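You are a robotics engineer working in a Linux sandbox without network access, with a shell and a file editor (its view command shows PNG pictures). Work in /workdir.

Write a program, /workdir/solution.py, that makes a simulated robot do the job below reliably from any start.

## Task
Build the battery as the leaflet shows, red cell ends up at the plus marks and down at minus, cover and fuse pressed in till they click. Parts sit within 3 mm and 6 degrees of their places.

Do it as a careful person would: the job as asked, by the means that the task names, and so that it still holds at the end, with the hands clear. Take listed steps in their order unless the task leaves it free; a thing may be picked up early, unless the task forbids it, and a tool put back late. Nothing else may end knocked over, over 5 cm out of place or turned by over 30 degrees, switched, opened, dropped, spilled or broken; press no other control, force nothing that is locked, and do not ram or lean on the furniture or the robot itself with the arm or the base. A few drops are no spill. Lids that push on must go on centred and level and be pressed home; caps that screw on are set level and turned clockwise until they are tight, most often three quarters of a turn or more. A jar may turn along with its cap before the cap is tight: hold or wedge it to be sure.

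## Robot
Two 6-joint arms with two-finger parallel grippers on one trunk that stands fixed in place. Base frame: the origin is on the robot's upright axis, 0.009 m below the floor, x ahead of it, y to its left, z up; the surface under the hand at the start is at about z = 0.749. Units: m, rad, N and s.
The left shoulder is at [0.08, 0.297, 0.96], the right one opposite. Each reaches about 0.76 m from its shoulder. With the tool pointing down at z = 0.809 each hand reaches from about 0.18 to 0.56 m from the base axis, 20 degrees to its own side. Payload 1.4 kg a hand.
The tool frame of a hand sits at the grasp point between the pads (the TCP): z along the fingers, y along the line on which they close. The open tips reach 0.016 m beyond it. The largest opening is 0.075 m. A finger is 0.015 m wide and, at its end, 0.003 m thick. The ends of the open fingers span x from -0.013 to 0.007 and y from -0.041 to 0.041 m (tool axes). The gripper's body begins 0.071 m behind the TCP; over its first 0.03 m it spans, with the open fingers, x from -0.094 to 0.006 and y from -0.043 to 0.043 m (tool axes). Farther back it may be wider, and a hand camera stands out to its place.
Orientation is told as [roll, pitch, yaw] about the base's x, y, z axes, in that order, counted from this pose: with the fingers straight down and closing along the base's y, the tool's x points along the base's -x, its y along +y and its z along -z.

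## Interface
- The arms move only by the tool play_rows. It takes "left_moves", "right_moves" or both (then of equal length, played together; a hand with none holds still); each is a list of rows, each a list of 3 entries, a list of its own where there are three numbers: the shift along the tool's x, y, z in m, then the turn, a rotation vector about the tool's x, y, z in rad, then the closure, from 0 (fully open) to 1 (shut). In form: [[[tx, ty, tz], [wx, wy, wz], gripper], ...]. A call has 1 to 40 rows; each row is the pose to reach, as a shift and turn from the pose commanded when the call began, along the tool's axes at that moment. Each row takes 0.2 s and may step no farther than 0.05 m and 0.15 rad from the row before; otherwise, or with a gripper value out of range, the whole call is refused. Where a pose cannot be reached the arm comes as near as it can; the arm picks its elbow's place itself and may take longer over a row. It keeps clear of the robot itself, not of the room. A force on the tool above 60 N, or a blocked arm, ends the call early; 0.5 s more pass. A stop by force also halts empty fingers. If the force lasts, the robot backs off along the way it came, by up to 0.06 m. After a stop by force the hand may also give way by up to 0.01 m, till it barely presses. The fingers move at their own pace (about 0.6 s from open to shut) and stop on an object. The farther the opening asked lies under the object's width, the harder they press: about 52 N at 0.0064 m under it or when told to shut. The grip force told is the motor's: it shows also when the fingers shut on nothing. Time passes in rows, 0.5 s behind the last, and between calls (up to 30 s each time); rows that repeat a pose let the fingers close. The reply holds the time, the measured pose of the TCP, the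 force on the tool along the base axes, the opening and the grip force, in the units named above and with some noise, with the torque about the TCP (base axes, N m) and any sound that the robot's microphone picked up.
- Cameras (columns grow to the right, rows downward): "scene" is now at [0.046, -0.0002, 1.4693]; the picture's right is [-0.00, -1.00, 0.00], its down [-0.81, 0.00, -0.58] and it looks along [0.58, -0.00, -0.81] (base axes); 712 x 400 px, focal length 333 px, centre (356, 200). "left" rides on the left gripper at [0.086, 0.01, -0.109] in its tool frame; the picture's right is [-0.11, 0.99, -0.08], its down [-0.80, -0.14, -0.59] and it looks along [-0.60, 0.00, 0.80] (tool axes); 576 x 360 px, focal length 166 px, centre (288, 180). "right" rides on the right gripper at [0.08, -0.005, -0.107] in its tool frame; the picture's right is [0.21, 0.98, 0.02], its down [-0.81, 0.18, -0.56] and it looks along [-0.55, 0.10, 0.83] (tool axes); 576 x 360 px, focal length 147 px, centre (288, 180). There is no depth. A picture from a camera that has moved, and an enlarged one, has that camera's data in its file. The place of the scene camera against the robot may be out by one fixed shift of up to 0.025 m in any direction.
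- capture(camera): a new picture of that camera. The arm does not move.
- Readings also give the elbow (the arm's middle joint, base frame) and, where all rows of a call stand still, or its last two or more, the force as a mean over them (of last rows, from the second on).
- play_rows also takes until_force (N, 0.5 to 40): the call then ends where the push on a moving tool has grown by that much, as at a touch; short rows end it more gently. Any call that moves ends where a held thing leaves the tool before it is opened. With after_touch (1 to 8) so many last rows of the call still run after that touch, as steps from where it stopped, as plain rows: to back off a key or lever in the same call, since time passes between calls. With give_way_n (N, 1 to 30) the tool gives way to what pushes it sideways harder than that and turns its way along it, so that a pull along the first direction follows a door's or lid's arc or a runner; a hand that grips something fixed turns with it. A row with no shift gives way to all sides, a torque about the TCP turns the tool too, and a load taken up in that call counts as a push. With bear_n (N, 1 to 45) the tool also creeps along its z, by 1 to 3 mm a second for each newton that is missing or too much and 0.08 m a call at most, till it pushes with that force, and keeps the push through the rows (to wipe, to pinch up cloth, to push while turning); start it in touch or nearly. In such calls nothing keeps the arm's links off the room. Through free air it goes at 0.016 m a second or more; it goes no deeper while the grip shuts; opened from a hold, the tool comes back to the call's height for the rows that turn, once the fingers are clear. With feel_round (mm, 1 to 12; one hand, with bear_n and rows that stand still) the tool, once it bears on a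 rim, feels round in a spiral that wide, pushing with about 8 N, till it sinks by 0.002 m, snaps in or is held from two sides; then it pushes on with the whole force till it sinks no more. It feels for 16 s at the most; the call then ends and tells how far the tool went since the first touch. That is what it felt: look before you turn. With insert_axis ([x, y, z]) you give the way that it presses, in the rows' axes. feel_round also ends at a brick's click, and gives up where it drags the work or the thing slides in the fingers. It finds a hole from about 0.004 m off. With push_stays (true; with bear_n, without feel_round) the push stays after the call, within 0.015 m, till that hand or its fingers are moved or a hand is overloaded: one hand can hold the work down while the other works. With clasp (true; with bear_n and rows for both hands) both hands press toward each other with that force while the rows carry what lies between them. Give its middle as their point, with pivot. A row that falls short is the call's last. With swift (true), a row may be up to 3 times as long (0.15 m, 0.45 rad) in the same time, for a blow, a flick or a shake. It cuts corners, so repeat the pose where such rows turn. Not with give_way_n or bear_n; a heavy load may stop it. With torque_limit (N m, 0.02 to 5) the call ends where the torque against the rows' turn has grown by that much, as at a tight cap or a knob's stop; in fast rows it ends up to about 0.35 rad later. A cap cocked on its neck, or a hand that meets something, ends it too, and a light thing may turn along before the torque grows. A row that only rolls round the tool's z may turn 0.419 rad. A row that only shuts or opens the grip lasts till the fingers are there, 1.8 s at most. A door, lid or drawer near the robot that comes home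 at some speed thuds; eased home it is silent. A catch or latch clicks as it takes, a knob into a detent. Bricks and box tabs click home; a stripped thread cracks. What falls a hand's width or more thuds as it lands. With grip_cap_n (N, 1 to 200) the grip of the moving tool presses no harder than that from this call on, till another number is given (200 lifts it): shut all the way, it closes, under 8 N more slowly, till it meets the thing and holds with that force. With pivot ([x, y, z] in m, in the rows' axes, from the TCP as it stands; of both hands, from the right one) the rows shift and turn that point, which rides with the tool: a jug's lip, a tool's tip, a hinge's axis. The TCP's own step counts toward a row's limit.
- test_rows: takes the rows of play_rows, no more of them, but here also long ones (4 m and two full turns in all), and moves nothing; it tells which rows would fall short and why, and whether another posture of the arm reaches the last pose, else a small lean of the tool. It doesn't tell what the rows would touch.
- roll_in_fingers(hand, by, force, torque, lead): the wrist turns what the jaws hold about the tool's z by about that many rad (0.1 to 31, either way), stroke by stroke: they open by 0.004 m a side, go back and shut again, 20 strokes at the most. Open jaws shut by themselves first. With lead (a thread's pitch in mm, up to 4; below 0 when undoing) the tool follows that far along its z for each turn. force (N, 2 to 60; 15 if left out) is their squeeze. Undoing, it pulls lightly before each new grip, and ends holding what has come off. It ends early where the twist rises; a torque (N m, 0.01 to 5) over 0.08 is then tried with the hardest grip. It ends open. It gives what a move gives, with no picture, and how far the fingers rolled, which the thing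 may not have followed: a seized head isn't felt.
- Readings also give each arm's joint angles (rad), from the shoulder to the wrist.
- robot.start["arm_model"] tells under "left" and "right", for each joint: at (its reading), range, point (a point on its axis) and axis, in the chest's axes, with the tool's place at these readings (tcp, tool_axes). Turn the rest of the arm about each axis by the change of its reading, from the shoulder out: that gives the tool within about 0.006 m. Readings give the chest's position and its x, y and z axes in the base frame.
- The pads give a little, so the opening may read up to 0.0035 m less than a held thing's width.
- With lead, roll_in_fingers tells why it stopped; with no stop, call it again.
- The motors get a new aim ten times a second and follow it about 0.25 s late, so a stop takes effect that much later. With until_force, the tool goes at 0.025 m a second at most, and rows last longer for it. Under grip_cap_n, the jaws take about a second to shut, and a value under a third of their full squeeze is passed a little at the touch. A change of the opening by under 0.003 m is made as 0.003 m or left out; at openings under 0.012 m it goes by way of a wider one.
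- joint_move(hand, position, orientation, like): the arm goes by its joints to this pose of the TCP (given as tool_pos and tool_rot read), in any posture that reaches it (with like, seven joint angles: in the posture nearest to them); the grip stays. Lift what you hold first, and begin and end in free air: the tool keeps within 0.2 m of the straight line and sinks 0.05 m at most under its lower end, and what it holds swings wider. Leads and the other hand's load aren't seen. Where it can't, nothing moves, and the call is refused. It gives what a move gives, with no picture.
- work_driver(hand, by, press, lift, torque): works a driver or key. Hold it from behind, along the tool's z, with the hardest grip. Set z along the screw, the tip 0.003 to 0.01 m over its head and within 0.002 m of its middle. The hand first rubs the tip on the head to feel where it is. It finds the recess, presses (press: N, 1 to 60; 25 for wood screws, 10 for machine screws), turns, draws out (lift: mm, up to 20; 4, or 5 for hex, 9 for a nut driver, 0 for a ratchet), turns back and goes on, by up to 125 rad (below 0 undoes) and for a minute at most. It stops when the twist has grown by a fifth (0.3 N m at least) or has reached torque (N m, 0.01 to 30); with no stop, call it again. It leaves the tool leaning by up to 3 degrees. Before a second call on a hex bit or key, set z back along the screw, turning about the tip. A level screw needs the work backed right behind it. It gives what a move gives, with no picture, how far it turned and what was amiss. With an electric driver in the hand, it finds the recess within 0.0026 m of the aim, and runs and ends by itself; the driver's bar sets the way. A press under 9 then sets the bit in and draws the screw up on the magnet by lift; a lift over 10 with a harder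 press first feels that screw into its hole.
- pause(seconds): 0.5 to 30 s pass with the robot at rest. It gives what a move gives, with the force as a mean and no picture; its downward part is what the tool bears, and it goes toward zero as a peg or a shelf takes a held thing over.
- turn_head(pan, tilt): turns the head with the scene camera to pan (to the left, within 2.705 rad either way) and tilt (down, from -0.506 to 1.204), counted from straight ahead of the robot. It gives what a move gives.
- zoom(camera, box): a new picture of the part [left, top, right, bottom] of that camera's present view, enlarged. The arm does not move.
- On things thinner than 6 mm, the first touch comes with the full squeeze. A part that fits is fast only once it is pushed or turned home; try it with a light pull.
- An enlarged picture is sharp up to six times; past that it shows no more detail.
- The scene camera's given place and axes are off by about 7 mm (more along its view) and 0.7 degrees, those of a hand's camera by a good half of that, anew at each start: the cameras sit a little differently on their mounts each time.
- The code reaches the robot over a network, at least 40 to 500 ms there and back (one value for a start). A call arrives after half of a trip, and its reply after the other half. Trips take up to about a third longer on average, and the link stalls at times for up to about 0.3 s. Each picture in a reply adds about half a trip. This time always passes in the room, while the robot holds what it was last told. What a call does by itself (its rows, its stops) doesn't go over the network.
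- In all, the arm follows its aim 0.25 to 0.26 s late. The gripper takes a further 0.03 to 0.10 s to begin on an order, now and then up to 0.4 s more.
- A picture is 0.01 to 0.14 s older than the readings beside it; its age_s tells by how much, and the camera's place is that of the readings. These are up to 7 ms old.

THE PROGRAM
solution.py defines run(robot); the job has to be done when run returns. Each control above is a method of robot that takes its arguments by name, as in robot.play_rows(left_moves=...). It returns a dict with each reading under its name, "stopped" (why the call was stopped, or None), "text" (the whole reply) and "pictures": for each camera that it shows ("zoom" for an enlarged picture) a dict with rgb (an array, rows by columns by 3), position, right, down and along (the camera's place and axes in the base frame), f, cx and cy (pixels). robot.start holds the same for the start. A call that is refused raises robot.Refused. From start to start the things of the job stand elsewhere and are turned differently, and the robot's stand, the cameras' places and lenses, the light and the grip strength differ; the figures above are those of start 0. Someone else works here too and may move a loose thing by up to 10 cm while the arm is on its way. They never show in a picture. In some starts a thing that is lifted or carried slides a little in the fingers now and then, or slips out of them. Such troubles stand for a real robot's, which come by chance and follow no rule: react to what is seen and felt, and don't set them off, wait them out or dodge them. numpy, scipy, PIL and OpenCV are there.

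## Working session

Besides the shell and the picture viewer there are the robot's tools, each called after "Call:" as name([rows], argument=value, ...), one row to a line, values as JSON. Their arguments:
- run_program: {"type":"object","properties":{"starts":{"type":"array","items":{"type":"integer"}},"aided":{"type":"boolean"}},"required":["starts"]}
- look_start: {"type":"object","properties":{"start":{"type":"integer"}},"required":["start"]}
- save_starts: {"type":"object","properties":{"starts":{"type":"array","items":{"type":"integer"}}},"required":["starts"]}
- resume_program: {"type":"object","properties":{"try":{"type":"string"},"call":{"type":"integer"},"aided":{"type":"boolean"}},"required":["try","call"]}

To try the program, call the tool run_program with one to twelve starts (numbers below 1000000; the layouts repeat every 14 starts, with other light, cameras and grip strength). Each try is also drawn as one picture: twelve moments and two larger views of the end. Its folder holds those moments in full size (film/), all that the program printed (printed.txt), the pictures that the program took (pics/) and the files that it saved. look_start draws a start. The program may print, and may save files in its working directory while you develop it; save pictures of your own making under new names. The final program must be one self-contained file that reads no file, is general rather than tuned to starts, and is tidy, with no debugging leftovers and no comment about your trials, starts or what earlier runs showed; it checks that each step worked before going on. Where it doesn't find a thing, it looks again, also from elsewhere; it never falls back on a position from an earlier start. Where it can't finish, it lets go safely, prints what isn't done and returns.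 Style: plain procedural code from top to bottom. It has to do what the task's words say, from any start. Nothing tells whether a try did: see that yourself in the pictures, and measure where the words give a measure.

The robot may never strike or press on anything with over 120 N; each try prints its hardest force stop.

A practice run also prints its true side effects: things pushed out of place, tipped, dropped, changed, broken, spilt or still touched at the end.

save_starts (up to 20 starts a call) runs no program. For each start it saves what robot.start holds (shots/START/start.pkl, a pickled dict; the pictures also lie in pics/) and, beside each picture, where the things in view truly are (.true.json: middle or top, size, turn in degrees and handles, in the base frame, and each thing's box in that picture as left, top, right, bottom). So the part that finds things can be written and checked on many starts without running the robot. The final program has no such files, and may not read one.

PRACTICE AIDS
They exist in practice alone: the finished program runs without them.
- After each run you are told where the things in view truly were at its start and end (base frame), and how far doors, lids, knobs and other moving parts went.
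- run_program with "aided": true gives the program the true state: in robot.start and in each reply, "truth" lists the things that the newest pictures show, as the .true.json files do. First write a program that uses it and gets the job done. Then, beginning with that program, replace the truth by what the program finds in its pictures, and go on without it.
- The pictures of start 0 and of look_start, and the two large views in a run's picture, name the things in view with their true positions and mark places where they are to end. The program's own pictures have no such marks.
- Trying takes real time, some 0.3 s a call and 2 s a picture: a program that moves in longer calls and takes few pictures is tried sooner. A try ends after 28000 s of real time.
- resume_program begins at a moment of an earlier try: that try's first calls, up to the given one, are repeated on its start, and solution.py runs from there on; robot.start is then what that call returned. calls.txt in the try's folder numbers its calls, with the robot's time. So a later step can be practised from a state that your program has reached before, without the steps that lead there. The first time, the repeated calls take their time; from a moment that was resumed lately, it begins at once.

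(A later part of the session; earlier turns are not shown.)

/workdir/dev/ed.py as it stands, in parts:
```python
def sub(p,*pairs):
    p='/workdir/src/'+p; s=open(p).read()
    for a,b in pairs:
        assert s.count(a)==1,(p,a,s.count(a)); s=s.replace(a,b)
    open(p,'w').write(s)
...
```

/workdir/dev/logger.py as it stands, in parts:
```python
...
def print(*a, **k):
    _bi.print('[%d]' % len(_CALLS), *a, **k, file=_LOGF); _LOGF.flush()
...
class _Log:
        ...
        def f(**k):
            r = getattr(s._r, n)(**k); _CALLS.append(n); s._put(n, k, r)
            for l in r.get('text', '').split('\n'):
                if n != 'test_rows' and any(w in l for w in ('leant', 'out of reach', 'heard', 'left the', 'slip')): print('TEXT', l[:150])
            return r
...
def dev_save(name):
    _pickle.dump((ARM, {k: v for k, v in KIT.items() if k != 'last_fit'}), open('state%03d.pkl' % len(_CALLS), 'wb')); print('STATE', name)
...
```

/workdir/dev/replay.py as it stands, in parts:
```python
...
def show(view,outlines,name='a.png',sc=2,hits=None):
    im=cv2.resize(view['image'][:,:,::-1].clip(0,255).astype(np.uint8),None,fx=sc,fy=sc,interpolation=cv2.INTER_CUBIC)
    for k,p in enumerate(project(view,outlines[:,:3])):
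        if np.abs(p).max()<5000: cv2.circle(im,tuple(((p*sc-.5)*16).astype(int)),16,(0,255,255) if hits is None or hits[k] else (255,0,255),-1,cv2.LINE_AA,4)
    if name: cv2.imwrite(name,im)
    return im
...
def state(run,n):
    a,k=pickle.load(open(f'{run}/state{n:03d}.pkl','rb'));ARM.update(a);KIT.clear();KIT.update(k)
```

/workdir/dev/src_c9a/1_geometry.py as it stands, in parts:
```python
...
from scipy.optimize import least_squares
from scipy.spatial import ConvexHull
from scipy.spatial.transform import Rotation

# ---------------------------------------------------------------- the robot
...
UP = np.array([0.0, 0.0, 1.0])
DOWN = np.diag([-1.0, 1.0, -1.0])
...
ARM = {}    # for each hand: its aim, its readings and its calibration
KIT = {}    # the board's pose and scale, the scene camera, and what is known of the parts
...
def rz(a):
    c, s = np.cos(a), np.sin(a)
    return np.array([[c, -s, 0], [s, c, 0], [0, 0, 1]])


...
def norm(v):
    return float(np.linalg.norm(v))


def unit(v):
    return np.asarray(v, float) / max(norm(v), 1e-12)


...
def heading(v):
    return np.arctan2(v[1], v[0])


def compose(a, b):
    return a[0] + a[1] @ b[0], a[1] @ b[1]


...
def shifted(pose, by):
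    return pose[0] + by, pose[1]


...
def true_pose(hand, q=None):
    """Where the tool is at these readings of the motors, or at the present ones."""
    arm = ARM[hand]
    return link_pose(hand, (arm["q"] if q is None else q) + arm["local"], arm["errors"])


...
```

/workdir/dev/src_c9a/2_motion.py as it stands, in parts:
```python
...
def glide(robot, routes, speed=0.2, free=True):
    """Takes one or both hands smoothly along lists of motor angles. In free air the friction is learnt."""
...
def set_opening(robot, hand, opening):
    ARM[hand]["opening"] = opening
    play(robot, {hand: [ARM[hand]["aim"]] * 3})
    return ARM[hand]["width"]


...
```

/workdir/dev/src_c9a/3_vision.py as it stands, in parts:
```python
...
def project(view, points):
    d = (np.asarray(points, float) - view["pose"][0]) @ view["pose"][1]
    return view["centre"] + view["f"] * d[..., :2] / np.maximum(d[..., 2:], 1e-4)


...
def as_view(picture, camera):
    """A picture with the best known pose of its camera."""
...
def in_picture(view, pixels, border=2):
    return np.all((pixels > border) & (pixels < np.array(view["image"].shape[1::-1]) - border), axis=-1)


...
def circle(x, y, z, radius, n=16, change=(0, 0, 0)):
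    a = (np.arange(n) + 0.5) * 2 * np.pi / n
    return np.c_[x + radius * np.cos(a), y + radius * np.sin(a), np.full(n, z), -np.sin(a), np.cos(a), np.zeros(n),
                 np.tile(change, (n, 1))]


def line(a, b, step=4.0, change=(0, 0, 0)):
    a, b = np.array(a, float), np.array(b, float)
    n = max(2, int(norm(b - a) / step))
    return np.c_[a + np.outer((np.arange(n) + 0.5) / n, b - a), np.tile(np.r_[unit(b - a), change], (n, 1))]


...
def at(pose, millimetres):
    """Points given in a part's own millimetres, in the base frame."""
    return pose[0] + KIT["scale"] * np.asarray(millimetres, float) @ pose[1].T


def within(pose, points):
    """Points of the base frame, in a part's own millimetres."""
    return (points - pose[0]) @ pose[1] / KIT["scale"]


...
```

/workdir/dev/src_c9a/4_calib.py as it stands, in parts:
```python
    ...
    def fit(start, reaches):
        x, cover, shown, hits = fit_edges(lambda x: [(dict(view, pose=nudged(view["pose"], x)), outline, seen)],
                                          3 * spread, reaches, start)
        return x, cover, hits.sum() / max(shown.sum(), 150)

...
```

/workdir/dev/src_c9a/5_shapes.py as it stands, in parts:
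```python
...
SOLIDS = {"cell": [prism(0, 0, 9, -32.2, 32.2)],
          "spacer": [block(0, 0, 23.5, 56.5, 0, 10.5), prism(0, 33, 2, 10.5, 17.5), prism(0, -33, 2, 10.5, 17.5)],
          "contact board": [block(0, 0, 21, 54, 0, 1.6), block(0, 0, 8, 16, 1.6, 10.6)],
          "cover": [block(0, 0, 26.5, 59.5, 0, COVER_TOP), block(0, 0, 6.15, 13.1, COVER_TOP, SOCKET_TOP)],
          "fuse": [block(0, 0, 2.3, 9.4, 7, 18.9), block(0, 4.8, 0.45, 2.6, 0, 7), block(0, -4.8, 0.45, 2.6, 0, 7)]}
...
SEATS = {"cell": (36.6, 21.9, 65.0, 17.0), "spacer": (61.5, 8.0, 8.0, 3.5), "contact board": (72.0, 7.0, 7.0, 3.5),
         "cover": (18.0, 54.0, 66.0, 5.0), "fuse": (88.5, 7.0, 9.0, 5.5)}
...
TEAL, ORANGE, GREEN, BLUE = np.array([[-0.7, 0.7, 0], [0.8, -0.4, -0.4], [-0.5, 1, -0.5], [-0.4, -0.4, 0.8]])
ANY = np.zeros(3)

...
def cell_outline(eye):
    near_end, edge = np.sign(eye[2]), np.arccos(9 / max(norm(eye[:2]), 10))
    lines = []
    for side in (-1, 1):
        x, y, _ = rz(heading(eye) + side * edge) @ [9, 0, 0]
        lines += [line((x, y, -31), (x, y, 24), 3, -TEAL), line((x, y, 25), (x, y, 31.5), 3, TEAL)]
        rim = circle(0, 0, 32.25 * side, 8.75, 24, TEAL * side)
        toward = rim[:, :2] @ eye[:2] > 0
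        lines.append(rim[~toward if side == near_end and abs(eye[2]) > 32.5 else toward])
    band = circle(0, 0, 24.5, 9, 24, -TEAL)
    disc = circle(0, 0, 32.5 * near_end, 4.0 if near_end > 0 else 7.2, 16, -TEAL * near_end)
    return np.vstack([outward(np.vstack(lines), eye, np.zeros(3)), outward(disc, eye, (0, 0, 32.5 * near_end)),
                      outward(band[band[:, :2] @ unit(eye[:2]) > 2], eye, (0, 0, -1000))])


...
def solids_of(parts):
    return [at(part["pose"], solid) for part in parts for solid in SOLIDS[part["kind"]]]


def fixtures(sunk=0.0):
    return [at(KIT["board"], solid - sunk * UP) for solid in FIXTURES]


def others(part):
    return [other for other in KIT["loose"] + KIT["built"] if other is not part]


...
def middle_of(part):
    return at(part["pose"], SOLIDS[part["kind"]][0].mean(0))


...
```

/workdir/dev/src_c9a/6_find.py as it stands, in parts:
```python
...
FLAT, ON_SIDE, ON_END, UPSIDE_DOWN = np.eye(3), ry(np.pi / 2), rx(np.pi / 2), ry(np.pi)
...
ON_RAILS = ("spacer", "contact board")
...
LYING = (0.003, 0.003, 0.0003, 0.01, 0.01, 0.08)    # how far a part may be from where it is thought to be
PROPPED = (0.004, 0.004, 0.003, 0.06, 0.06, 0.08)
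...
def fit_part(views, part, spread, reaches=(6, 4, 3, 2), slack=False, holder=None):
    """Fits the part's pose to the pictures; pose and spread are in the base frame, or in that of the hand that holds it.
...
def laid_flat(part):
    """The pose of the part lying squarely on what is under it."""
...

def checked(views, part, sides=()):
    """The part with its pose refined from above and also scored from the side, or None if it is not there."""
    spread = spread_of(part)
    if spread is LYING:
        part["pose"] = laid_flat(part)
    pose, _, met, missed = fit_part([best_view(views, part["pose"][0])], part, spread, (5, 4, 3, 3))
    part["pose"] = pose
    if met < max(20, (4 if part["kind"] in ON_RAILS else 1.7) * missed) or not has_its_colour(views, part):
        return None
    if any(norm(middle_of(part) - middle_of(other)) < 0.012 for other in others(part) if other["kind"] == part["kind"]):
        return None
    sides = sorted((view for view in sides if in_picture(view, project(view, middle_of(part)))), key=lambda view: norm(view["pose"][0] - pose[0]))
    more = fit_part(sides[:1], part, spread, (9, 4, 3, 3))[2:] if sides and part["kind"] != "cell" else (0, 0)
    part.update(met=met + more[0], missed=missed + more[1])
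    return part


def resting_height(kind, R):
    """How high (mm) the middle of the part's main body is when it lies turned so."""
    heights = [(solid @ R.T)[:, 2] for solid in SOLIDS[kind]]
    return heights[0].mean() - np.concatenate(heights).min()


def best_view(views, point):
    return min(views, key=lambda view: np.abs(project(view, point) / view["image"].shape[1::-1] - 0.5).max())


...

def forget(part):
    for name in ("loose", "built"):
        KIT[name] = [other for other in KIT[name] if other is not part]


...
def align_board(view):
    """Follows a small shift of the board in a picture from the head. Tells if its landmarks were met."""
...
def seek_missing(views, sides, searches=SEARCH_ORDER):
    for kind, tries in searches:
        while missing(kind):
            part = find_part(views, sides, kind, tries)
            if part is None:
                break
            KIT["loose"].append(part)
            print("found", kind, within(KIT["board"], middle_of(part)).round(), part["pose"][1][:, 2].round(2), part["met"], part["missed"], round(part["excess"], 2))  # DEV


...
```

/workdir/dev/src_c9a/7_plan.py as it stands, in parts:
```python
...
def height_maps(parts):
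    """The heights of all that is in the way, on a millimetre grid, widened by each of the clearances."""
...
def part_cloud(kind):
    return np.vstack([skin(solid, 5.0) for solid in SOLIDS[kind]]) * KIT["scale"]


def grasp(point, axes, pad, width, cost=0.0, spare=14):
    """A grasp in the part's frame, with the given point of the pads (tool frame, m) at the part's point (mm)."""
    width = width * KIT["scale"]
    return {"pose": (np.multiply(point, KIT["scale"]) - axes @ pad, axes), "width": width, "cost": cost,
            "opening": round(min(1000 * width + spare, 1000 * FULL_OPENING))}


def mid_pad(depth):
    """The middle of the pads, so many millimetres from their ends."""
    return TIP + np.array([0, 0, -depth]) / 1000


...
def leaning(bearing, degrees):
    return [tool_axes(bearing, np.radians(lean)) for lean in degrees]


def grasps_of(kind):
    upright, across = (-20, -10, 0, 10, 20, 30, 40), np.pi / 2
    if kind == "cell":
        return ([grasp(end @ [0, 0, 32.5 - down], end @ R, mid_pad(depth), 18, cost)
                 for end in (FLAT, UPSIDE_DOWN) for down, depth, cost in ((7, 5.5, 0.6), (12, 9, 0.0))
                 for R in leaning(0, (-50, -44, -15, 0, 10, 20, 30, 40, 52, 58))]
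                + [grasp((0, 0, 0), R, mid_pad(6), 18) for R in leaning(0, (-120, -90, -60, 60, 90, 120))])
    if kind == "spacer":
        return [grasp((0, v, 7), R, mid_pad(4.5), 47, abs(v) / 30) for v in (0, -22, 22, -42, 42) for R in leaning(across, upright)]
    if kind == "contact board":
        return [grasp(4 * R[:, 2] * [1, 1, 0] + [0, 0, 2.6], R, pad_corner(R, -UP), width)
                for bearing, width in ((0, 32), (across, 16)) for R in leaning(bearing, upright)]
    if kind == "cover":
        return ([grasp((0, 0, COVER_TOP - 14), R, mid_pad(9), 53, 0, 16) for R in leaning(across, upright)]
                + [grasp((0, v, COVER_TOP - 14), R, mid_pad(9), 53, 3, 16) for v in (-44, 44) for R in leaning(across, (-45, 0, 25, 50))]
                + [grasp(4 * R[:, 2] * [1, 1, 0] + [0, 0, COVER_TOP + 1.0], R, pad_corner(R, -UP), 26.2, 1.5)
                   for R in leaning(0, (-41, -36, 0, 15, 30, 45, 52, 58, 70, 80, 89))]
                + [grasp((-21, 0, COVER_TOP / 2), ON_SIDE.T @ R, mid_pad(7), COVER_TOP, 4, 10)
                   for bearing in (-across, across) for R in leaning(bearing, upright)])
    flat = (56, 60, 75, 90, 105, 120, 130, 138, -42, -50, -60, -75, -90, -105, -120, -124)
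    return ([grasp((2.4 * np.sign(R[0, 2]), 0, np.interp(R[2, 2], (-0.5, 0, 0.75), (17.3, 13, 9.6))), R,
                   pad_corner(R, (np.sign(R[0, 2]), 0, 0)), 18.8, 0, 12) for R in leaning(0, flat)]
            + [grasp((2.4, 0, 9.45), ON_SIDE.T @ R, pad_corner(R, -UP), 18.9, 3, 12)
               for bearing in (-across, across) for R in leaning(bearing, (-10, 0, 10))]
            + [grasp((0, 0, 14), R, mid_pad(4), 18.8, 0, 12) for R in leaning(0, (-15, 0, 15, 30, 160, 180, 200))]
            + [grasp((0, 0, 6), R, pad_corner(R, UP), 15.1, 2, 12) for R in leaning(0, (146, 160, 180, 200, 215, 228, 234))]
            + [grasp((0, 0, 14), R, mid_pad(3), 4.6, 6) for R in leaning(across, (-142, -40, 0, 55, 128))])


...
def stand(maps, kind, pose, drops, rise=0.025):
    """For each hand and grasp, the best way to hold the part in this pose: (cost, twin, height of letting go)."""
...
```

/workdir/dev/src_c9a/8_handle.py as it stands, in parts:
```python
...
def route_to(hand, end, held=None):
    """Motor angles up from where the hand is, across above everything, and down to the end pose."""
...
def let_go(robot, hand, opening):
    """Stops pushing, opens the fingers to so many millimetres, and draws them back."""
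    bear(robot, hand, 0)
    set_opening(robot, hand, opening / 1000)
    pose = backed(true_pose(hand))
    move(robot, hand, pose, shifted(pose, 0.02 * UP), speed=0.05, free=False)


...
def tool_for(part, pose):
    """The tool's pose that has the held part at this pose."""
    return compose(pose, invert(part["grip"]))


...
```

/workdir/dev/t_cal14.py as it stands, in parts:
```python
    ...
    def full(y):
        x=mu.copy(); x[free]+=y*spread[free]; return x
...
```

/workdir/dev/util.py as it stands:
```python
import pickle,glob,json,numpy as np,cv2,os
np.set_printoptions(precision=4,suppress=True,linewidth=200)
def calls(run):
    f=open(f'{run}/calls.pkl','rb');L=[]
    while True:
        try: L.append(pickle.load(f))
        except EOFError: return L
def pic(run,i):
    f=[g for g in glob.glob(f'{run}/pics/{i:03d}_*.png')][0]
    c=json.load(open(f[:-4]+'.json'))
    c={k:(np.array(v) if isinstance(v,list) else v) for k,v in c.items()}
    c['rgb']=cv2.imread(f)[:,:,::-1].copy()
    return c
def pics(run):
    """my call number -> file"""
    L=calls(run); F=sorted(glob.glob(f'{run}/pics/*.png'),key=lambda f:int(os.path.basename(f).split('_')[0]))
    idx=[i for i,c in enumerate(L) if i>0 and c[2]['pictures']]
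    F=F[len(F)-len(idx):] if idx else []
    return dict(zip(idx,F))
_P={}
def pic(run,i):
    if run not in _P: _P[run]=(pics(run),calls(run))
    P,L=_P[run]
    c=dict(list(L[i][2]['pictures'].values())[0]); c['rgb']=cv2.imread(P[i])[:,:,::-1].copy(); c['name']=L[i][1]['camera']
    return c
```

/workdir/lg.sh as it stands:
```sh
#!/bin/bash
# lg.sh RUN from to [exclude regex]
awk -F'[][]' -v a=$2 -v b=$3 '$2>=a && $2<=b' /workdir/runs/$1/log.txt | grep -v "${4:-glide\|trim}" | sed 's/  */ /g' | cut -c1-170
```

View /workdir/a.png

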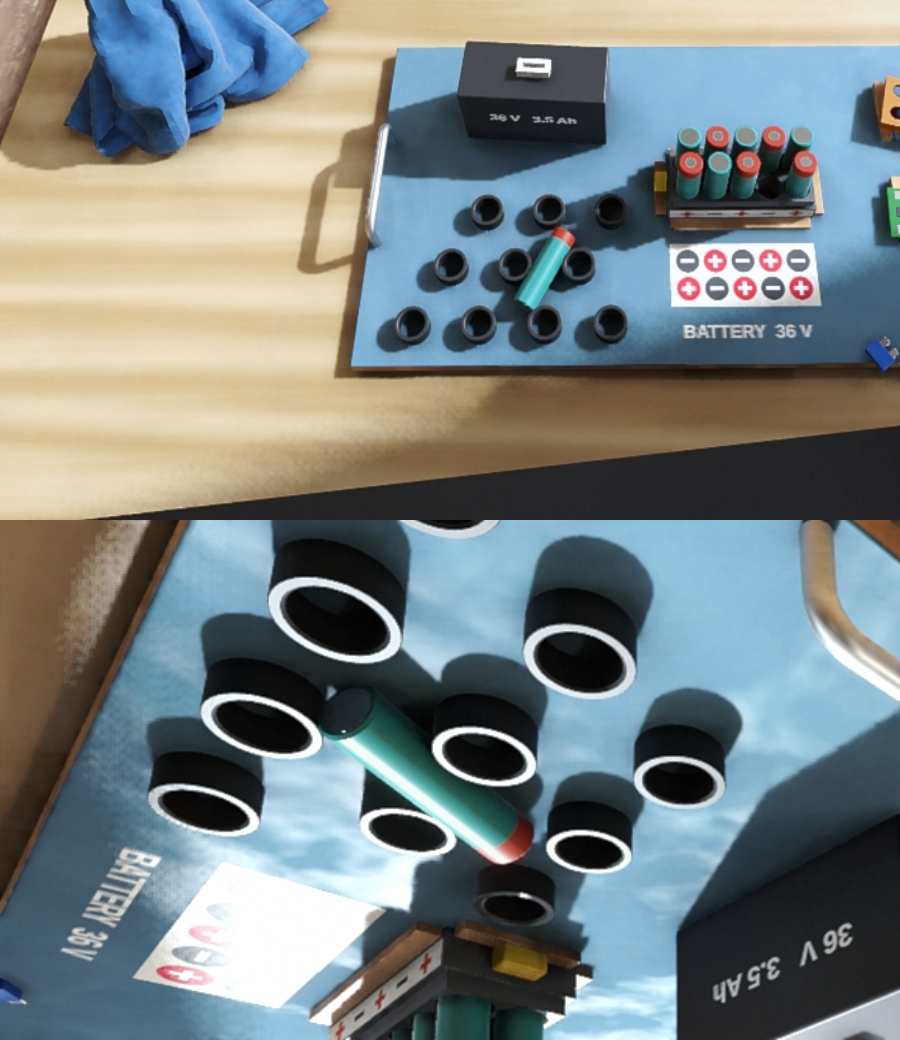

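```bash
cd /workdir && grep -c "TEXT.*left the tool" runs/0{27,28,29,30,36}*/log.txt | sed 's/runs.//; s/.log.txt//' | tr '\n' ' '; cat > dev/t_drop.py <<'F'
from replay import *
import time
from multiprocessing import Pool
run='runs/036_start138'
kind=sys.argv[1]; N=int(sys.argv[2])
state(run,467)
KIT['loose']=[p for p in KIT['loose'] if p['kind']!=kind]
rng=np.random.default_rng(1)
cloud=part_cloud(kind)
S=[ConvexHull(s).equations for s in fixtures(0.5)+solids_of(others(None))]
def free(pose):
    P=pose[0]+cloud@pose[1].T
    return not any(((P@e[:,:3].T+e[:,3]).max(1)<0).any() for e in S)
poses=[]
while len(poses)<N:
    u,v=rng.uniform(-130,30),rng.uniform(-80,270)
    R=KIT['board'][1]@rz(rng.uniform(0,7))@ON_SIDE
    pose=at((at(KIT['board'],(u,v,resting_height(kind,ON_SIDE))),R),-SOLIDS[kind][0].mean(0)),R
    if (v>90 or rng.random()<.15) and free(pose): poses.append(pose)
def one(pose):
    part={'kind':kind,'pose':pose}
    t=stand(MAPS,kind,pose,[(0,0)])
    return min([w[0] for w in t.values()],default=np.inf)
MAPS=height_maps(others(None))
t=time.time()
with Pool(2) as p: c=np.array(p.map(one,poses))
print('no grasp',np.isinf(c).sum(),'of',N,'tight',((c>8)&np.isfinite(c)).sum(),time.time()-t)
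print([(*within(KIT['board'],p[0])[:2].round().astype(int).tolist(),int(np.degrees(heading(p[1][:,2]@KIT['board'][1])))) for p,x in zip(poses,c) if np.isinf(x)][:30])
F
python3 dev/t_drop.py cell 200; python3 dev/t_drop.py fuse 200
```

```text
027_start1:1 027_start2:0 027_start4:0 027_start6:0 028_start1:0 028_start4:1 029_start102:0 029_start106:1 029_start111:0 029_start99:0 030_start112:0 030_start114:0 030_start115:0 030_start116:0 030_start118:0 030_start119:0 036_start126:0 036_start130:0 036_start131:0 036_start135:0 036_start136:0 036_start137:0 036_start138:1 036_start139:0 no grasp 94 of 200 tight 12 4.533047437667847
[(12, 151, 98), (16, 155, -82), (-27, 251, 140), (-16, 257, -54), (14, 170, -89), (-119, -54, 27), (3, 233, 109), (13, 262, 147), (-53, 258, -58), (2, 254, -29), (12, 114, -64), (12, 153, 60), (26, 219, 60), (18, 235, -160), (2, 145, -92), (-127, 14, 153), (18, 172, 91), (-88, -76, 0), (3, 254, 160), (-117, -60, 12), (22, 129, -84), (17, 267, -58), (25, 91, -177), (-74, 19, 3), (-43, 258, -67), (-51, 248, -30), (-43, 268, 12), (-50, 258, -52), (14, 237, -64), (-116, 78, 19)]
no grasp 88 of 200 tight 13 1.312314748764038
[(10, 115, 104), (16, 104, -155), (15, 73, 109), (14, 138, 98), (39, 178, 144), (-78, 257, 105), (-16, 135, -14), (15, 167, -82), (-54, 96, 85), (-69, 206, -172), (-66, 105, 160), (16, 177, -11), (-97, 147, -37), (14, 183, -89), (1, 89, 31), (-24, 241, -56), (-86, 136, -141), (19, 221, 40), (30, 143, 122), (-35, 177, 114), (-139, 217, 26), (-46, 271, -77), (-23, 281, -118), (-102, 225, 31), (-59, 269, -58), (-22, 121, 103), (10, 153, -127), (-100, 226, 13), (6, 142, 60), (1, 131, -142)]
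```

```bash
cd /workdir && cat > dev/t_drop.py <<'F'
from replay import *
import time
from multiprocessing import Pool
kind=sys.argv[1]; N=int(sys.argv[2])
if kind=='cell': state('runs/036_start138',467)
else: state('runs/036_start137',{'fuse':570,'cover':498,'contact board':439,'spacer':409}[kind])
KIT['loose']=[p for p in KIT['loose'] if p['kind']!=kind]
rng=np.random.default_rng(1)
cloud=part_cloud(kind)
S=[ConvexHull(s).equations for s in fixtures(0.5)+solids_of(others(None))]
def free(pose):
    P=pose[0]+cloud@pose[1].T
    return not any(((P@e[:,:3].T+e[:,3]).max(1)<0).any() for e in S)
poses=[]
face=FLAT if kind in ON_RAILS else ON_SIDE
while len(poses)<N:
    u,v=(rng.uniform(-130,30),rng.uniform(-80,270)) if kind=='cell' else (rng.uniform(-130,90),rng.uniform(-270,120))
    R=KIT['board'][1]@rz(rng.uniform(0,7))@face
    pose=at((at(KIT['board'],(u,v,resting_height(kind,face))),R),-SOLIDS[kind][0].mean(0)),R
    if (kind!='cell' or (90<v<235 and u<-15) or rng.random()<.05) and free(pose): poses.append(pose)
def one(pose):
    t=stand(MAPS,kind,pose,[(0,0)])
    return min([w[0] for w in t.values()],default=np.inf)
MAPS=height_maps(others(None))
t=time.time()
with Pool(2) as p: c=np.array(p.map(one,poses))
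print('no grasp',np.isinf(c).sum(),'of',N,'tight',((c>8)&np.isfinite(c)).sum(),time.time()-t)
im=np.full((600,1240,3),255,np.uint8)
def poly(P,col,th=1):
    w=within(KIT['board'],P); cv2.polylines(im,[cv2.convexHull(np.c_[620-2*w[:,1],300-2*w[:,0]].astype(np.int32))],True,col,th)
for s in fixtures()+solids_of(others(None)): poly(s,(0,0,0),2)
for p,x in sorted(zip(poses,c),key=lambda a:a[1]):
    for s in solids_of([{'kind':kind,'pose':p}]): poly(s,(0,0,255) if np.isinf(x) else (200,255,200))
cv2.imwrite('a.png',im)
F
cat > dev/x.py <<'F'
from ed import *
sub('7_plan.py', ('''                + [grasp((0, 0, 0), R, mid_pad(6), 18) for R in leaning(0, (-120, -90, -60, 60, 90, 120))])
''','''                + [grasp((0, 0, 0), R, mid_pad(6), 18) for R in leaning(0, (-120, -90, -60, 60, 90, 120))]
                + [grasp(end @ [0, 0, z], end @ R, mid_pad(4), 18, 6, 8) for end in (FLAT, UPSIDE_DOWN) for z in (-26, -13, 0, 13, 26)
                   for R in leaning(0, (72, 90, 108, 128))]
                + [grasp((0, 0, 0), ON_END @ R, mid_pad(2.5), 64.4, 8, 10) for R in leaning(0, (0, 180))[:1]])
'''))
F
python3 dev/t_drop.py cell 200;  python3 dev/x.py; ./build.sh; python3 dev/t_drop.py cell 200; cp a.png b.png; python3 dev/t_drop.py fuse 400; python3 -c "
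import cv2,numpy as np
cv2.imwrite('a.png',np.vstack([cv2.imread('b.png'),cv2.imread('a.png')]))"
```

```text
no grasp 61 of 200 tight 7 4.611643552780151
no grasp 4 of 200 tight 1 11.656681299209595
no grasp 27 of 400 tight 11 2.145591974258423
```

View /workdir/a.png

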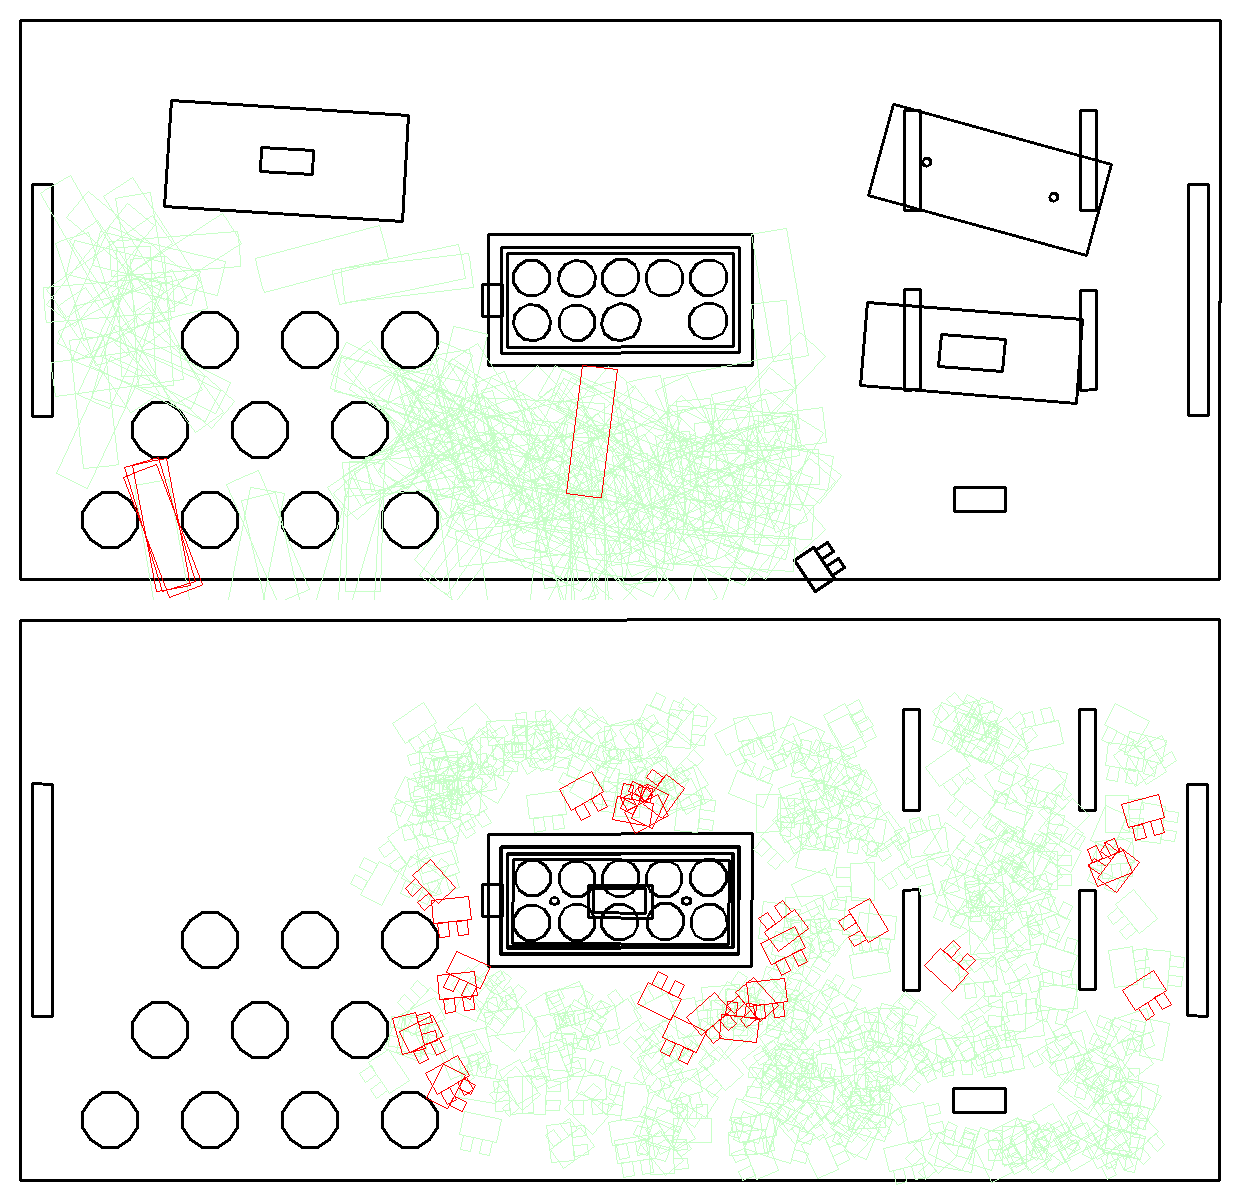

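```bash
cd /workdir && for f in $(grep -l "TEXT.*left the tool" runs/*/log.txt); do echo == $f; grep -v "trim" $f | grep "PLAN\|gripped\|TEXT.*left the tool" | grep -B2 "left the tool" | sed 's/  */ /g' | cut -c1-110; done; cat dev/logger.py
```

```text
== runs/027_start1/log.txt
[115] PLAN cell right 2.5 True 0 14 0.017 [-112. 105. 32.] [ 11. -22. 37.]
[123] gripped 0.0166 0.0171 [-0.3 1. -1.1]
[124] TEXT stopped in row 8 (right hand): the held thing left the tool; the commanded pose is now the measured
== runs/028_start4/log.txt
[411] PLAN cell left 3.6 True 0.013 24 0.018 [-124. 228. 32.] [-11. -22. 37.]
[418] gripped 0.0181 0.0184 [-1.6 0.8 -1.4]
[419] TEXT stopped in row 8 (left hand): the held thing left the tool; the commanded pose is now the measured 
== runs/029_start106/log.txt
[392] PLAN cell left 3.5 True 0.013 24 0.018 [-112. 230. 32.] [-11. -22. 37.]
[399] gripped 0.0179 0.0185 [-1.1 -0.5 -1.3]
[400] TEXT stopped in row 8 (left hand): the held thing left the tool; the commanded pose is now the measured 
== runs/035_start119/log.txt
[112] PLAN fuse right 6.5 True 0.0052 0 0.019 [-113. -84. 2.] [-0. 4. 89.]
[119] gripped 0.0183 0.0193 [ 0.5 -2.2 -1. ]
[120] TEXT stopped in row 8 (right hand): the held thing left the tool; the commanded pose is now the measured
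== runs/036_start138/log.txt
[236] PLAN cell right 2.8 True 0 34 0.018 [-21. 155. 32.] [ 11. -44. 37.]
[243] gripped 0.0176 0.0183 [ 0.9 0. -0.4]
[245] TEXT stopped in row 7 (right hand): the held thing left the tool; the commanded pose is now the measured

# ---- development logging wrapper
import pickle as _pickle, time as _time, traceback as _tb, builtins as _bi
_LOGF = open('log.txt', 'w')
_CALLS = []
def print(*a, **k):
    _bi.print('[%d]' % len(_CALLS), *a, **k, file=_LOGF); _LOGF.flush()
np.set_printoptions(precision=4, suppress=True, linewidth=200)
class _Log:
    def __init__(s, r):
        s._r = r; s.start = r.start; s.Refused = r.Refused; s._f = open('calls.pkl', 'wb'); s._put('start', {}, r.start)
    def _put(s, n, k, r):
        d = {a: b for a, b in r.items() if a != 'pictures'}
        d['pictures'] = {c: {a: b for a, b in p.items() if a != 'rgb'} for c, p in r.get('pictures', {}).items()}
        _pickle.dump((n, k, d, _time.time()), s._f); s._f.flush()
    def __getattr__(s, n):
        def f(**k):
            r = getattr(s._r, n)(**k); _CALLS.append(n); s._put(n, k, r)
            for l in r.get('text', '').split('\n'):
                if n != 'test_rows' and any(w in l for w in ('leant', 'out of reach', 'heard', 'left the', 'slip')): print('TEXT', l[:150])
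            return r
        return f
_run = run
def run(robot):
    t = _time.time()
    try:
        _run(_Log(robot))
    except Exception:
        print(_tb.format_exc()); _bi.print(_tb.format_exc()[-500:])
    _bi.print('real s', round(_time.time() - t), 'cpu', round(_time.process_time()))
def dev_fit(views, part, before, met, missed, holder, tag=''):
    m, shown, hits = KIT['last_fit']; ims = {}; k = 0; stats = []
    for v, o, _ in m:
        im = ims.setdefault(v['camera'], (255 * (v['image'][:, :, ::-1] / 255) ** .7).astype(np.uint8).copy())
        for p, s, h in zip(project(v, o[:, :3]), shown[k:], hits[k:]):
            if s: im[int(p[1]), int(p[0])] = (0, 255, 255) if h else (255, 0, 255)
        stats.append(f"{v['camera'][0]}{hits[k:k+len(o)].sum()}/{shown[k:k+len(o)].sum()}"); k += len(o)
    cv2.imwrite('fit%03d%s.jpg' % (len(_CALLS), tag), np.hstack([im[20:380, 68:644] if im.shape[0] > 360 else im for im in ims.values()]), [1, 95])
    d = compose(invert(before[0]), part['pose'])
    extra = ('grip change', ((compose(invert(true_pose(holder)), part['pose'])[0] - part['grip'][0]) * 1000).round(1)) if holder else ()
    print('fit', part['kind'], *stats, 'moved', ((part['pose'][0] - before[0][0]) * 1000).round(1), np.degrees(turn_vector(d[1])).round(1), *extra, (ARM[views[-1]['camera']]['local'] * 1000).round())
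def dev_save(name):
    _pickle.dump((ARM, {k: v for k, v in KIT.items() if k != 'last_fit'}), open('state%03d.pkl' % len(_CALLS), 'wb')); print('STATE', name)
def dev_load(path):
    a, k = _pickle.load(open(path, 'rb')); ARM.update(a); KIT.update({'failed': [], 'clicks': 0}); KIT.update(k)
import sys as _sys
_close_views = close_views
def close_views(robot, cameras, part, point, marks=()):
    before = _pickle.loads(_pickle.dumps(ARM))
    views = _close_views(robot, cameras, part, point, marks)
    for h in ARM: before[h]['q'] = ARM[h]['q']
    _pickle.dump((_sys._getframe(1).f_code.co_name, before, {k: v for k, v in KIT.items() if k not in ('last_fit', 'near_views')}, part, [dict(v, image=None) for v in views]), open('case%03d.pkl' % len(_CALLS), 'wb'))
    return views
```

```bash
cd /workdir && cat > dev/x.py <<'F'
from replay import *
run='runs/036_start138'
state(run,92)
V=[as_view(pic(run,n),'scene') for n in (93,94,95)]
align_board(V[0])
for p in KIT['loose']:
    if p['kind']=='cell':
        p['pose']=laid_flat(p)
        v=best_view(V,p['pose'][0])
        r=fit_part([v],p,LYING,(5,4,3,3)); print(within(KIT['board'],middle_of(p)).round(),r[2:],((r[0][0]-p['pose'][0])*1000).round(1))
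        if norm(within(KIT['board'],middle_of(p))[:2]-(-114,69))<5:
            m,s,h=KIT['last_fit']; im=show(v,m[0][1][s],None,4,h[s]); c=(project(v,middle_of(p))*4).astype(int)
            cv2.imwrite('a.png',im[max(0,c[1]-400):c[1]+200,max(0,c[0]-400):c[0]+400])
F
python3 dev/x.py
```

```text
[-21. 155.  32.] (np.int64(54), np.int64(8)) [0.2 0.1 0. ]
[-75. 252.  32.] (np.int64(69), np.int64(21)) [1.2 0.3 0. ]
[-37.  89.  32.] (np.int64(80), np.int64(8)) [-0.1  0.2  0. ]
[-76. 205.  32.] (np.int64(77), np.int64(7)) [0.1 0.1 0. ]
[-111.  205.   32.] (np.int64(57), np.int64(5)) [-0.1  0.2  0. ]
[  8. 207.  32.] (np.int64(76), np.int64(14)) [0.5 0.1 0. ]
[-125.  295.   32.] (np.int64(83), np.int64(8)) [2.1 0.6 0. ]
[-114.   69.   32.] (np.int64(52), np.int64(38)) [ 0. -0. -0.]
[-122.  136.   32.] (np.int64(80), np.int64(10)) [-0.  -0.2  0. ]
[-80.  90.  32.] (np.int64(60), np.int64(30)) [ 0.2 -0.3  0. ]
```

View /workdir/a.png

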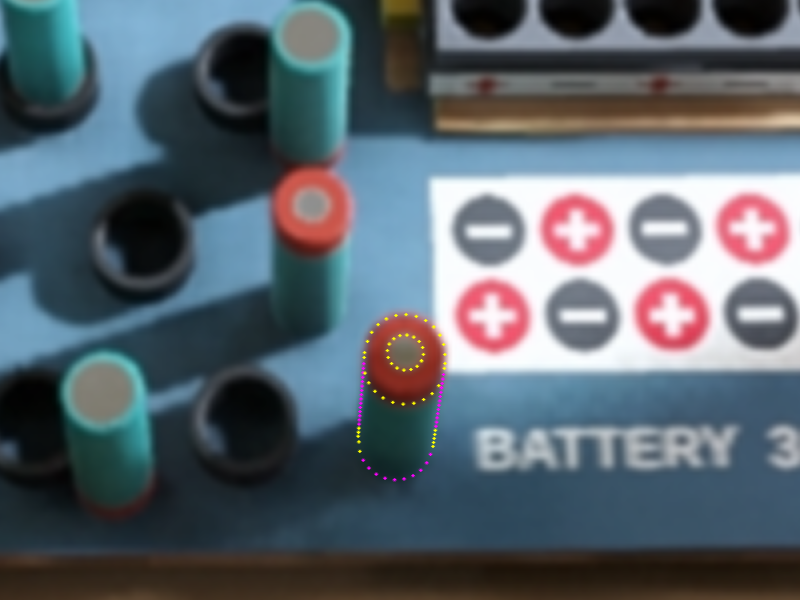

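```bash
cd /workdir && cat > dev/x.py <<'F'
from ed import *
sub('5_shapes.py', ('''line((x, y, -31), (x, y, 24), 3, -TEAL)''','''line((x, y, -31), (x, y, 24), 3, -SLEEVE)'''),
('''circle(0, 0, 32.25 * side, 8.75, 24, TEAL * side)''','''circle(0, 0, 32.25 * side, 8.75, 24, TEAL if side > 0 else -SLEEVE)'''),
('''ANY = np.zeros(3)''','''SLEEVE, ANY = np.array([-0.57, 1, -0.43]), np.zeros(3)'''))
F
python3 dev/x.py; ./build.sh; cat > dev/t_teal.py <<'F'
from replay import *
import glob,re
from multiprocessing import Pool
OPT=[(-.7,.7,0),(-.65,1,-.35),(-.57,1,-.43),(-.5,1,-.5),(-.7,1.25,-.55)]
def one(run):
    out=[]
    n=int(re.findall(r'\[(\d+)\] STATE 0',open(run+'/log.txt').read())[0])
    state(run,n)
    V=[as_view(pic(run,k),'scene') for k in (n+1,n+2,n+3)]
    align_board(V[0])
    for p in KIT['loose']:
        if p['kind']=='cell':
            p['pose']=laid_flat(p); v=best_view(V,p['pose'][0]); row=[]
            for o in OPT:
                sol.SLEEVE=np.array(o); r=fit_part([v],p,LYING,(5,4,3,3)); row.append(r[2]/(r[2]+r[3]))
            out.append(row)
    return out
runs=sorted(glob.glob('runs/029_*')+glob.glob('runs/030_*')+glob.glob('runs/036_*'))
with Pool(2) as p: R=p.map(one,runs)
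for r,x in zip(runs,R): print(r,np.min(x,0).round(2),np.mean(x,0).round(2))
R=np.vstack(R); print(np.percentile(R,[1,5,25,50],axis=0).round(2))
F
python3 dev/t_teal.py
```

```text
runs/029_start102 [0.65 0.75 0.75 0.75 0.77] [0.77 0.86 0.88 0.89 0.91]
runs/029_start106 [0.68 0.71 0.81 0.82 0.82] [0.86 0.9  0.91 0.92 0.91]
runs/029_start111 [0.86 0.86 0.84 0.89 0.86] [0.93 0.93 0.93 0.94 0.93]
runs/029_start99 [0.73 0.8  0.8  0.8  0.8 ] [0.85 0.88 0.89 0.89 0.89]
runs/030_start112 [0.65 0.84 0.85 0.85 0.85] [0.85 0.91 0.92 0.92 0.92]
runs/030_start114 [0.77 0.85 0.86 0.85 0.85] [0.86 0.89 0.91 0.91 0.91]
runs/030_start115 [0.71 0.86 0.87 0.88 0.88] [0.91 0.93 0.93 0.93 0.93]
runs/030_start116 [0.76 0.8  0.78 0.77 0.8 ] [0.84 0.88 0.89 0.9  0.9 ]
runs/030_start118 [0.68 0.7  0.8  0.84 0.84] [0.82 0.87 0.9  0.92 0.91]
runs/030_start119 [0.8  0.83 0.83 0.82 0.83] [0.89 0.9  0.9  0.89 0.9 ]
runs/036_start126 [0.69 0.77 0.79 0.8  0.81] [0.83 0.89 0.9  0.9  0.9 ]
runs/036_start130 [0.76 0.76 0.76 0.76 0.76] [0.88 0.91 0.91 0.92 0.92]
runs/036_start131 [0.79 0.86 0.86 0.86 0.86] [0.89 0.92 0.92 0.92 0.92]
runs/036_start135 [0.73 0.81 0.82 0.83 0.83] [0.89 0.9  0.91 0.91 0.91]
runs/036_start136 [0.77 0.83 0.86 0.87 0.87] [0.89 0.92 0.93 0.93 0.93]
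runs/036_start137 [0.83 0.84 0.86 0.86 0.86] [0.92 0.93 0.94 0.95 0.94]
runs/036_start138 [0.58 0.71 0.77 0.78 0.8 ] [0.83 0.87 0.88 0.88 0.9 ]
runs/036_start139 [0.39 0.38 0.37 0.39 0.37] [0.84 0.87 0.88 0.88 0.88]
[[0.63 0.71 0.75 0.75 0.77]
 [0.69 0.77 0.8  0.81 0.82]
 [0.81 0.86 0.87 0.87 0.88]
 [0.88 0.9  0.91 0.91 0.91]]
```

```bash
cd /workdir && cat > dev/x.py <<'F'
from ed import *
sub('5_shapes.py', ('''line((x, y, -31), (x, y, 24), 3, -SLEEVE)''','''line((x, y, -31), (x, y, 24), 3, -GREEN)'''),
('''TEAL if side > 0 else -SLEEVE)''','''TEAL if side > 0 else -GREEN)'''),
('''SLEEVE, ANY = np.array([-0.57, 1, -0.43]), np.zeros(3)''','''ANY = np.zeros(3)'''))
sub('7_plan.py', ('''                + [grasp((0, 0, 0), ON_END @ R, mid_pad(2.5), 64.4, 8, 10) for R in leaning(0, (0, 180))[:1]])
''','''                + [grasp((0, 0, 0), ON_END @ DOWN, mid_pad(2.5), 64.4, 8, 10)])
'''))
sub('6_find.py', ('''    if any(norm(middle_of(part) - middle_of(other)) < 0.012 for other in others(part) if other["kind"] == part["kind"]):
        return None
''','''    spine = np.outer(np.arange(-27, 28, 6), UP)
    if any(cdist(at(pose, spine), at(other["pose"], spine)).min() < 0.009 for other in others(part) if other["kind"] == part["kind"]):
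        return None
'''), ('''    sides = sorted((view for view in sides if in_picture(view, project(view, middle_of(part)))), key=lambda view: norm(view["pose"][0] - pose[0]))
    more = fit_part(sides[:1], part, spread, (9, 4, 3, 3))[2:] if sides and part["kind"] != "cell" else (0, 0)
''','''    sides = showing(sides, middle_of(part))
    more = fit_part(sides[:1], part, spread, (9, 4, 3, 3))[2:] if sides and part["kind"] != "cell" else (0, 0)
'''), ('''def checked(views, part, sides=()):''','''def showing(views, point):
    """The views that have the point in their picture, the nearest first."""
    return sorted((view for view in views if in_picture(view, project(view, point))), key=lambda view: norm(view["pose"][0] - point))


def checked(views, part, sides=()):'''),
('''def forget(part):''','''def find_prop(views, part):
    """A lying cell may rest on something with one end or both. That shows only from the side."""
    ends, eye, fits = at(part["pose"], [-32 * UP, 32 * UP]), views[0]["pose"][0], []
    for rises in [*itertools.product((0, 12, 24), repeat=2), (0, 38), (38, 0)]:
        a, b = ends + (eye - ends) * (0.001 * np.array(rises) / (eye - ends)[:, 2])[:, None]
        across = unit(np.cross(UP, b - a))
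        part["pose"] = (a + b) / 2, np.c_[np.cross(across, unit(b - a)), across, unit(b - a)]
        pose, _, met, missed = fit_part(views, part, PROPPED if any(rises) else LYING, (8, 4, 3, 3))
        fits.append(((met - missed) / (met + missed + 20) - 0.08 * any(rises), pose, any(rises)))
    print("props", np.round([f[0] for f in fits], 2))  # DEV
    _, part["pose"], part["propped"] = max(fits, key=lambda fit: fit[0])


def forget(part):'''),
('''            KIT["loose"].append(part)
            print("found"''','''            if kind == "cell" and abs(part["pose"][1][2, 2]) < 0.7:
                find_prop([best_view(views, middle_of(part)), *showing(sides, middle_of(part))], part)
            KIT["loose"].append(part)
            print("found"'''))
sub('1_geometry.py', ('''from scipy.spatial import ConvexHull
''','''from scipy.spatial import ConvexHull
from scipy.spatial.distance import cdist
'''))
F
python3 dev/x.py; cat > dev/chaos.py <<'F'

_rng = np.random.default_rng(int(__import__('os').environ.get('S', 0)) + int(_time.time() * 1000) % 100000)
_take, _drops = take, {}
LIMIT = {"cell": 4, "spacer": 1, "contact board": 1, "cover": 1, "fuse": 1}
def take(robot, plan):
    ok = _take(robot, plan)
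    kind, hand = plan["part"]["kind"], plan["hand"]
    if ok and _drops.get(kind, 0) < LIMIT[kind] and _rng.random() < (0.45 if kind == "cell" else 0.7):
        _drops[kind] = _drops.get(kind, 0) + 1
        if _rng.random() < 0.6:
            route = route_to(hand, tool_for(plan["part"], shifted(plan["to"], (0.02 + plan["last"] * SEATS[kind][2] / 1000) * UP)), plan["part"])
            glide(robot, {hand: route[:1 + int(len(route) * _rng.random() ** 2 * 0.7)]}, 0.12)
        print("CHAOS drop", kind, within(KIT["board"], compose(true_pose(hand), plan["part"]["grip"])[0]).round())
        set_opening(robot, hand, min(0.075, ARM[hand]["width"] + 0.005))
        set_opening(robot, hand, min(0.075, ARM[hand]["width"] + 0.005))
        let_go(robot, hand, plan["grasp"]["opening"])
        return False
    return ok
_stock = take_stock
def take_stock(robot, wide=False):
    r = _stock(robot, wide)
    dev_save("stock")
    return r
F
./res.sh 036_start138 449 'KIT["loose"] = [p for p in KIT["loose"] if p["kind"] != "cell"]; step = build_order(robot)[9]; [try_step(robot, *step) for _ in range(4) if len(KIT["built"]) < 10]'; X=0.38 python3 dev/t_plan.py 13 7 | cut -c1-300
```

```text
_start7 -0.108 21s . . . . . . . . . . spa:rw49,-5>0,c2.7 con:rw17,6>0,c3.0 cov:lw27,-38>52,c7.6 fus:rw20,0>0,c11.6*-95,-240 fus:rw19,-30>61,d5,c5.6
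start13 -0.043 40s STRAY cel:lw18,30>30,c3.1*-103,-30 . . . . . . . cel:lw18,0>0,c7.7*-103,-30 cel:rw18,-30>60,c5.4 . . spa:rw47,5>0,c2.7 con:rw16,0>0,c2.7 cov:rw26,49>-41,c8.9*-100,-92 cov:rw53,10>10,c2.7 fus:rw19,-10>-10,c12.4*-95,-240 fus:rw19,-30>61,d5,c5.8
```

Call:
resume_program(try="036_start138", call=449)

```text
start 138: the program ran to its end; ended at 829 s after 75 calls; force stops 0; side effects: pack board was pushed out of place; picture: runs/037_start138/film.png
truly, at the start (base frame, m): battery cell middle [0.436, -0.081, 0.787], turned -120.0 degrees; battery cell middle [0.434, -0.013, 0.787], turned 128.0 degrees; battery cell middle [0.451, 0.056, 0.787], turned -139.0 degrees; battery cell middle [0.446, 0.15, 0.787], turned -172.0 degrees; battery cell middle [0.473, -0.064, 0.787], turned 148.0 degrees; battery cell middle [0.487, 0.053, 0.787], turned 127.0 degrees; battery cell middle [0.493, 0.101, 0.787], turned 83.0 degrees; battery cell middle [0.516, -0.068, 0.787], turned -119.0 degrees; battery cell middle [0.538, -0.003, 0.787], turned -161.0 degrees; battery cell middle [0.573, 0.047, 0.787], turned -104.0 degrees; cell spacer middle [0.588, -0.355, 0.771], turned -111.0 degrees; contact board middle [0.5, -0.336, 0.767], turned -100.0 degrees; battery cover middle [0.631, 0.001, 0.793], turned 82.0 degrees; blade fuse middle [0.401, -0.251, 0.756], turned -150.0 degrees; folded blue t-shirt middle [0.468, -0.624, 0.793], turned -95.0 degrees; folded blue t-shirt middle [0.469, -0.624, 0.772], turned -94.0 degrees
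truly, at the end (base frame, m): battery cell middle [0.364, -0.187, 0.791], turned -141.0 degrees; battery cell middle [0.394, -0.1, 0.791], turned 153.0 degrees; battery cell middle [0.37, -0.12, 0.791], turned -175.0 degrees; battery cell middle [0.368, -0.143, 0.791], turned 150.0 degrees; battery cell middle [0.393, -0.123, 0.791], turned 172.0 degrees; battery cell middle [0.386, -0.189, 0.791], turned -178.0 degrees; battery cell middle [0.388, -0.167, 0.791], turned 93.0 degrees; battery cell middle [0.39, -0.145, 0.791], turned -80.0 degrees; battery cell middle [0.323, 0.023, 0.763], turned 57.0 degrees; battery cell middle [0.372, -0.098, 0.791], turned -127.0 degrees; cell spacer middle [0.421, -0.337, 0.771], turned -111.0 degrees; contact board middle [0.333, -0.317, 0.767], turned -100.0 degrees; battery cover middle [0.466, 0.019, 0.793], turned 81.0 degrees; blade fuse middle [0.234, -0.231, 0.756], turned -151.0 degrees; folded blue t-shirt middle [0.468, -0.624, 0.793], turned -95.0 degrees; folded blue t-shirt middle [0.469, -0.624, 0.772], turned -94.0 degrees
real s 194 cpu 92
```

```bash
cd /workdir; ./lg.sh 037_start138 0 999 "glide\|trim\|slid" | cut -c1-150
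```

```text
[6] props [ 0.39 0.25 -0.26 0.17 0.15 -0.28 -0.18 -0.46 -0.38 -0.37 -0.28]
[6] found cell [-71. 156. 10.] [ 0.83 -0.56 -0.01] 61 16 0.3
[21] props [ 0.35 0.22 -0.41 0.15 0.01 -0.59 -0.37 -0.55 -0.57 -0.58 -0.62]
[21] found cell [-71. 156. 10.] [ 0.83 -0.55 -0. ] 59 18 0.3
[39] props [ 0.39 0.26 -0.43 0.17 0.12 -0.53 -0.34 -0.53 -0.57 -0.57 -0.5 ]
[39] found cell [-71. 156. 10.] [ 0.83 -0.55 -0.01] 61 16 0.3
[57] props [ 0.4 0.26 -0.41 0.19 -0.09 -0.58 -0.3 -0.57 -0.57 -0.57 -0.47]
[57] found cell [-71. 156. 10.] [ 0.83 -0.55 -0.01] 59 18 0.3
[75] props [ 0.36 0.25 -0.42 0.17 0.09 -0.56 -0.36 -0.55 -0.56 -0.58 -0.55]
[75] found cell [-71. 156. 10.] [ 0.83 -0.55 -0. ] 62 15 0.3
```

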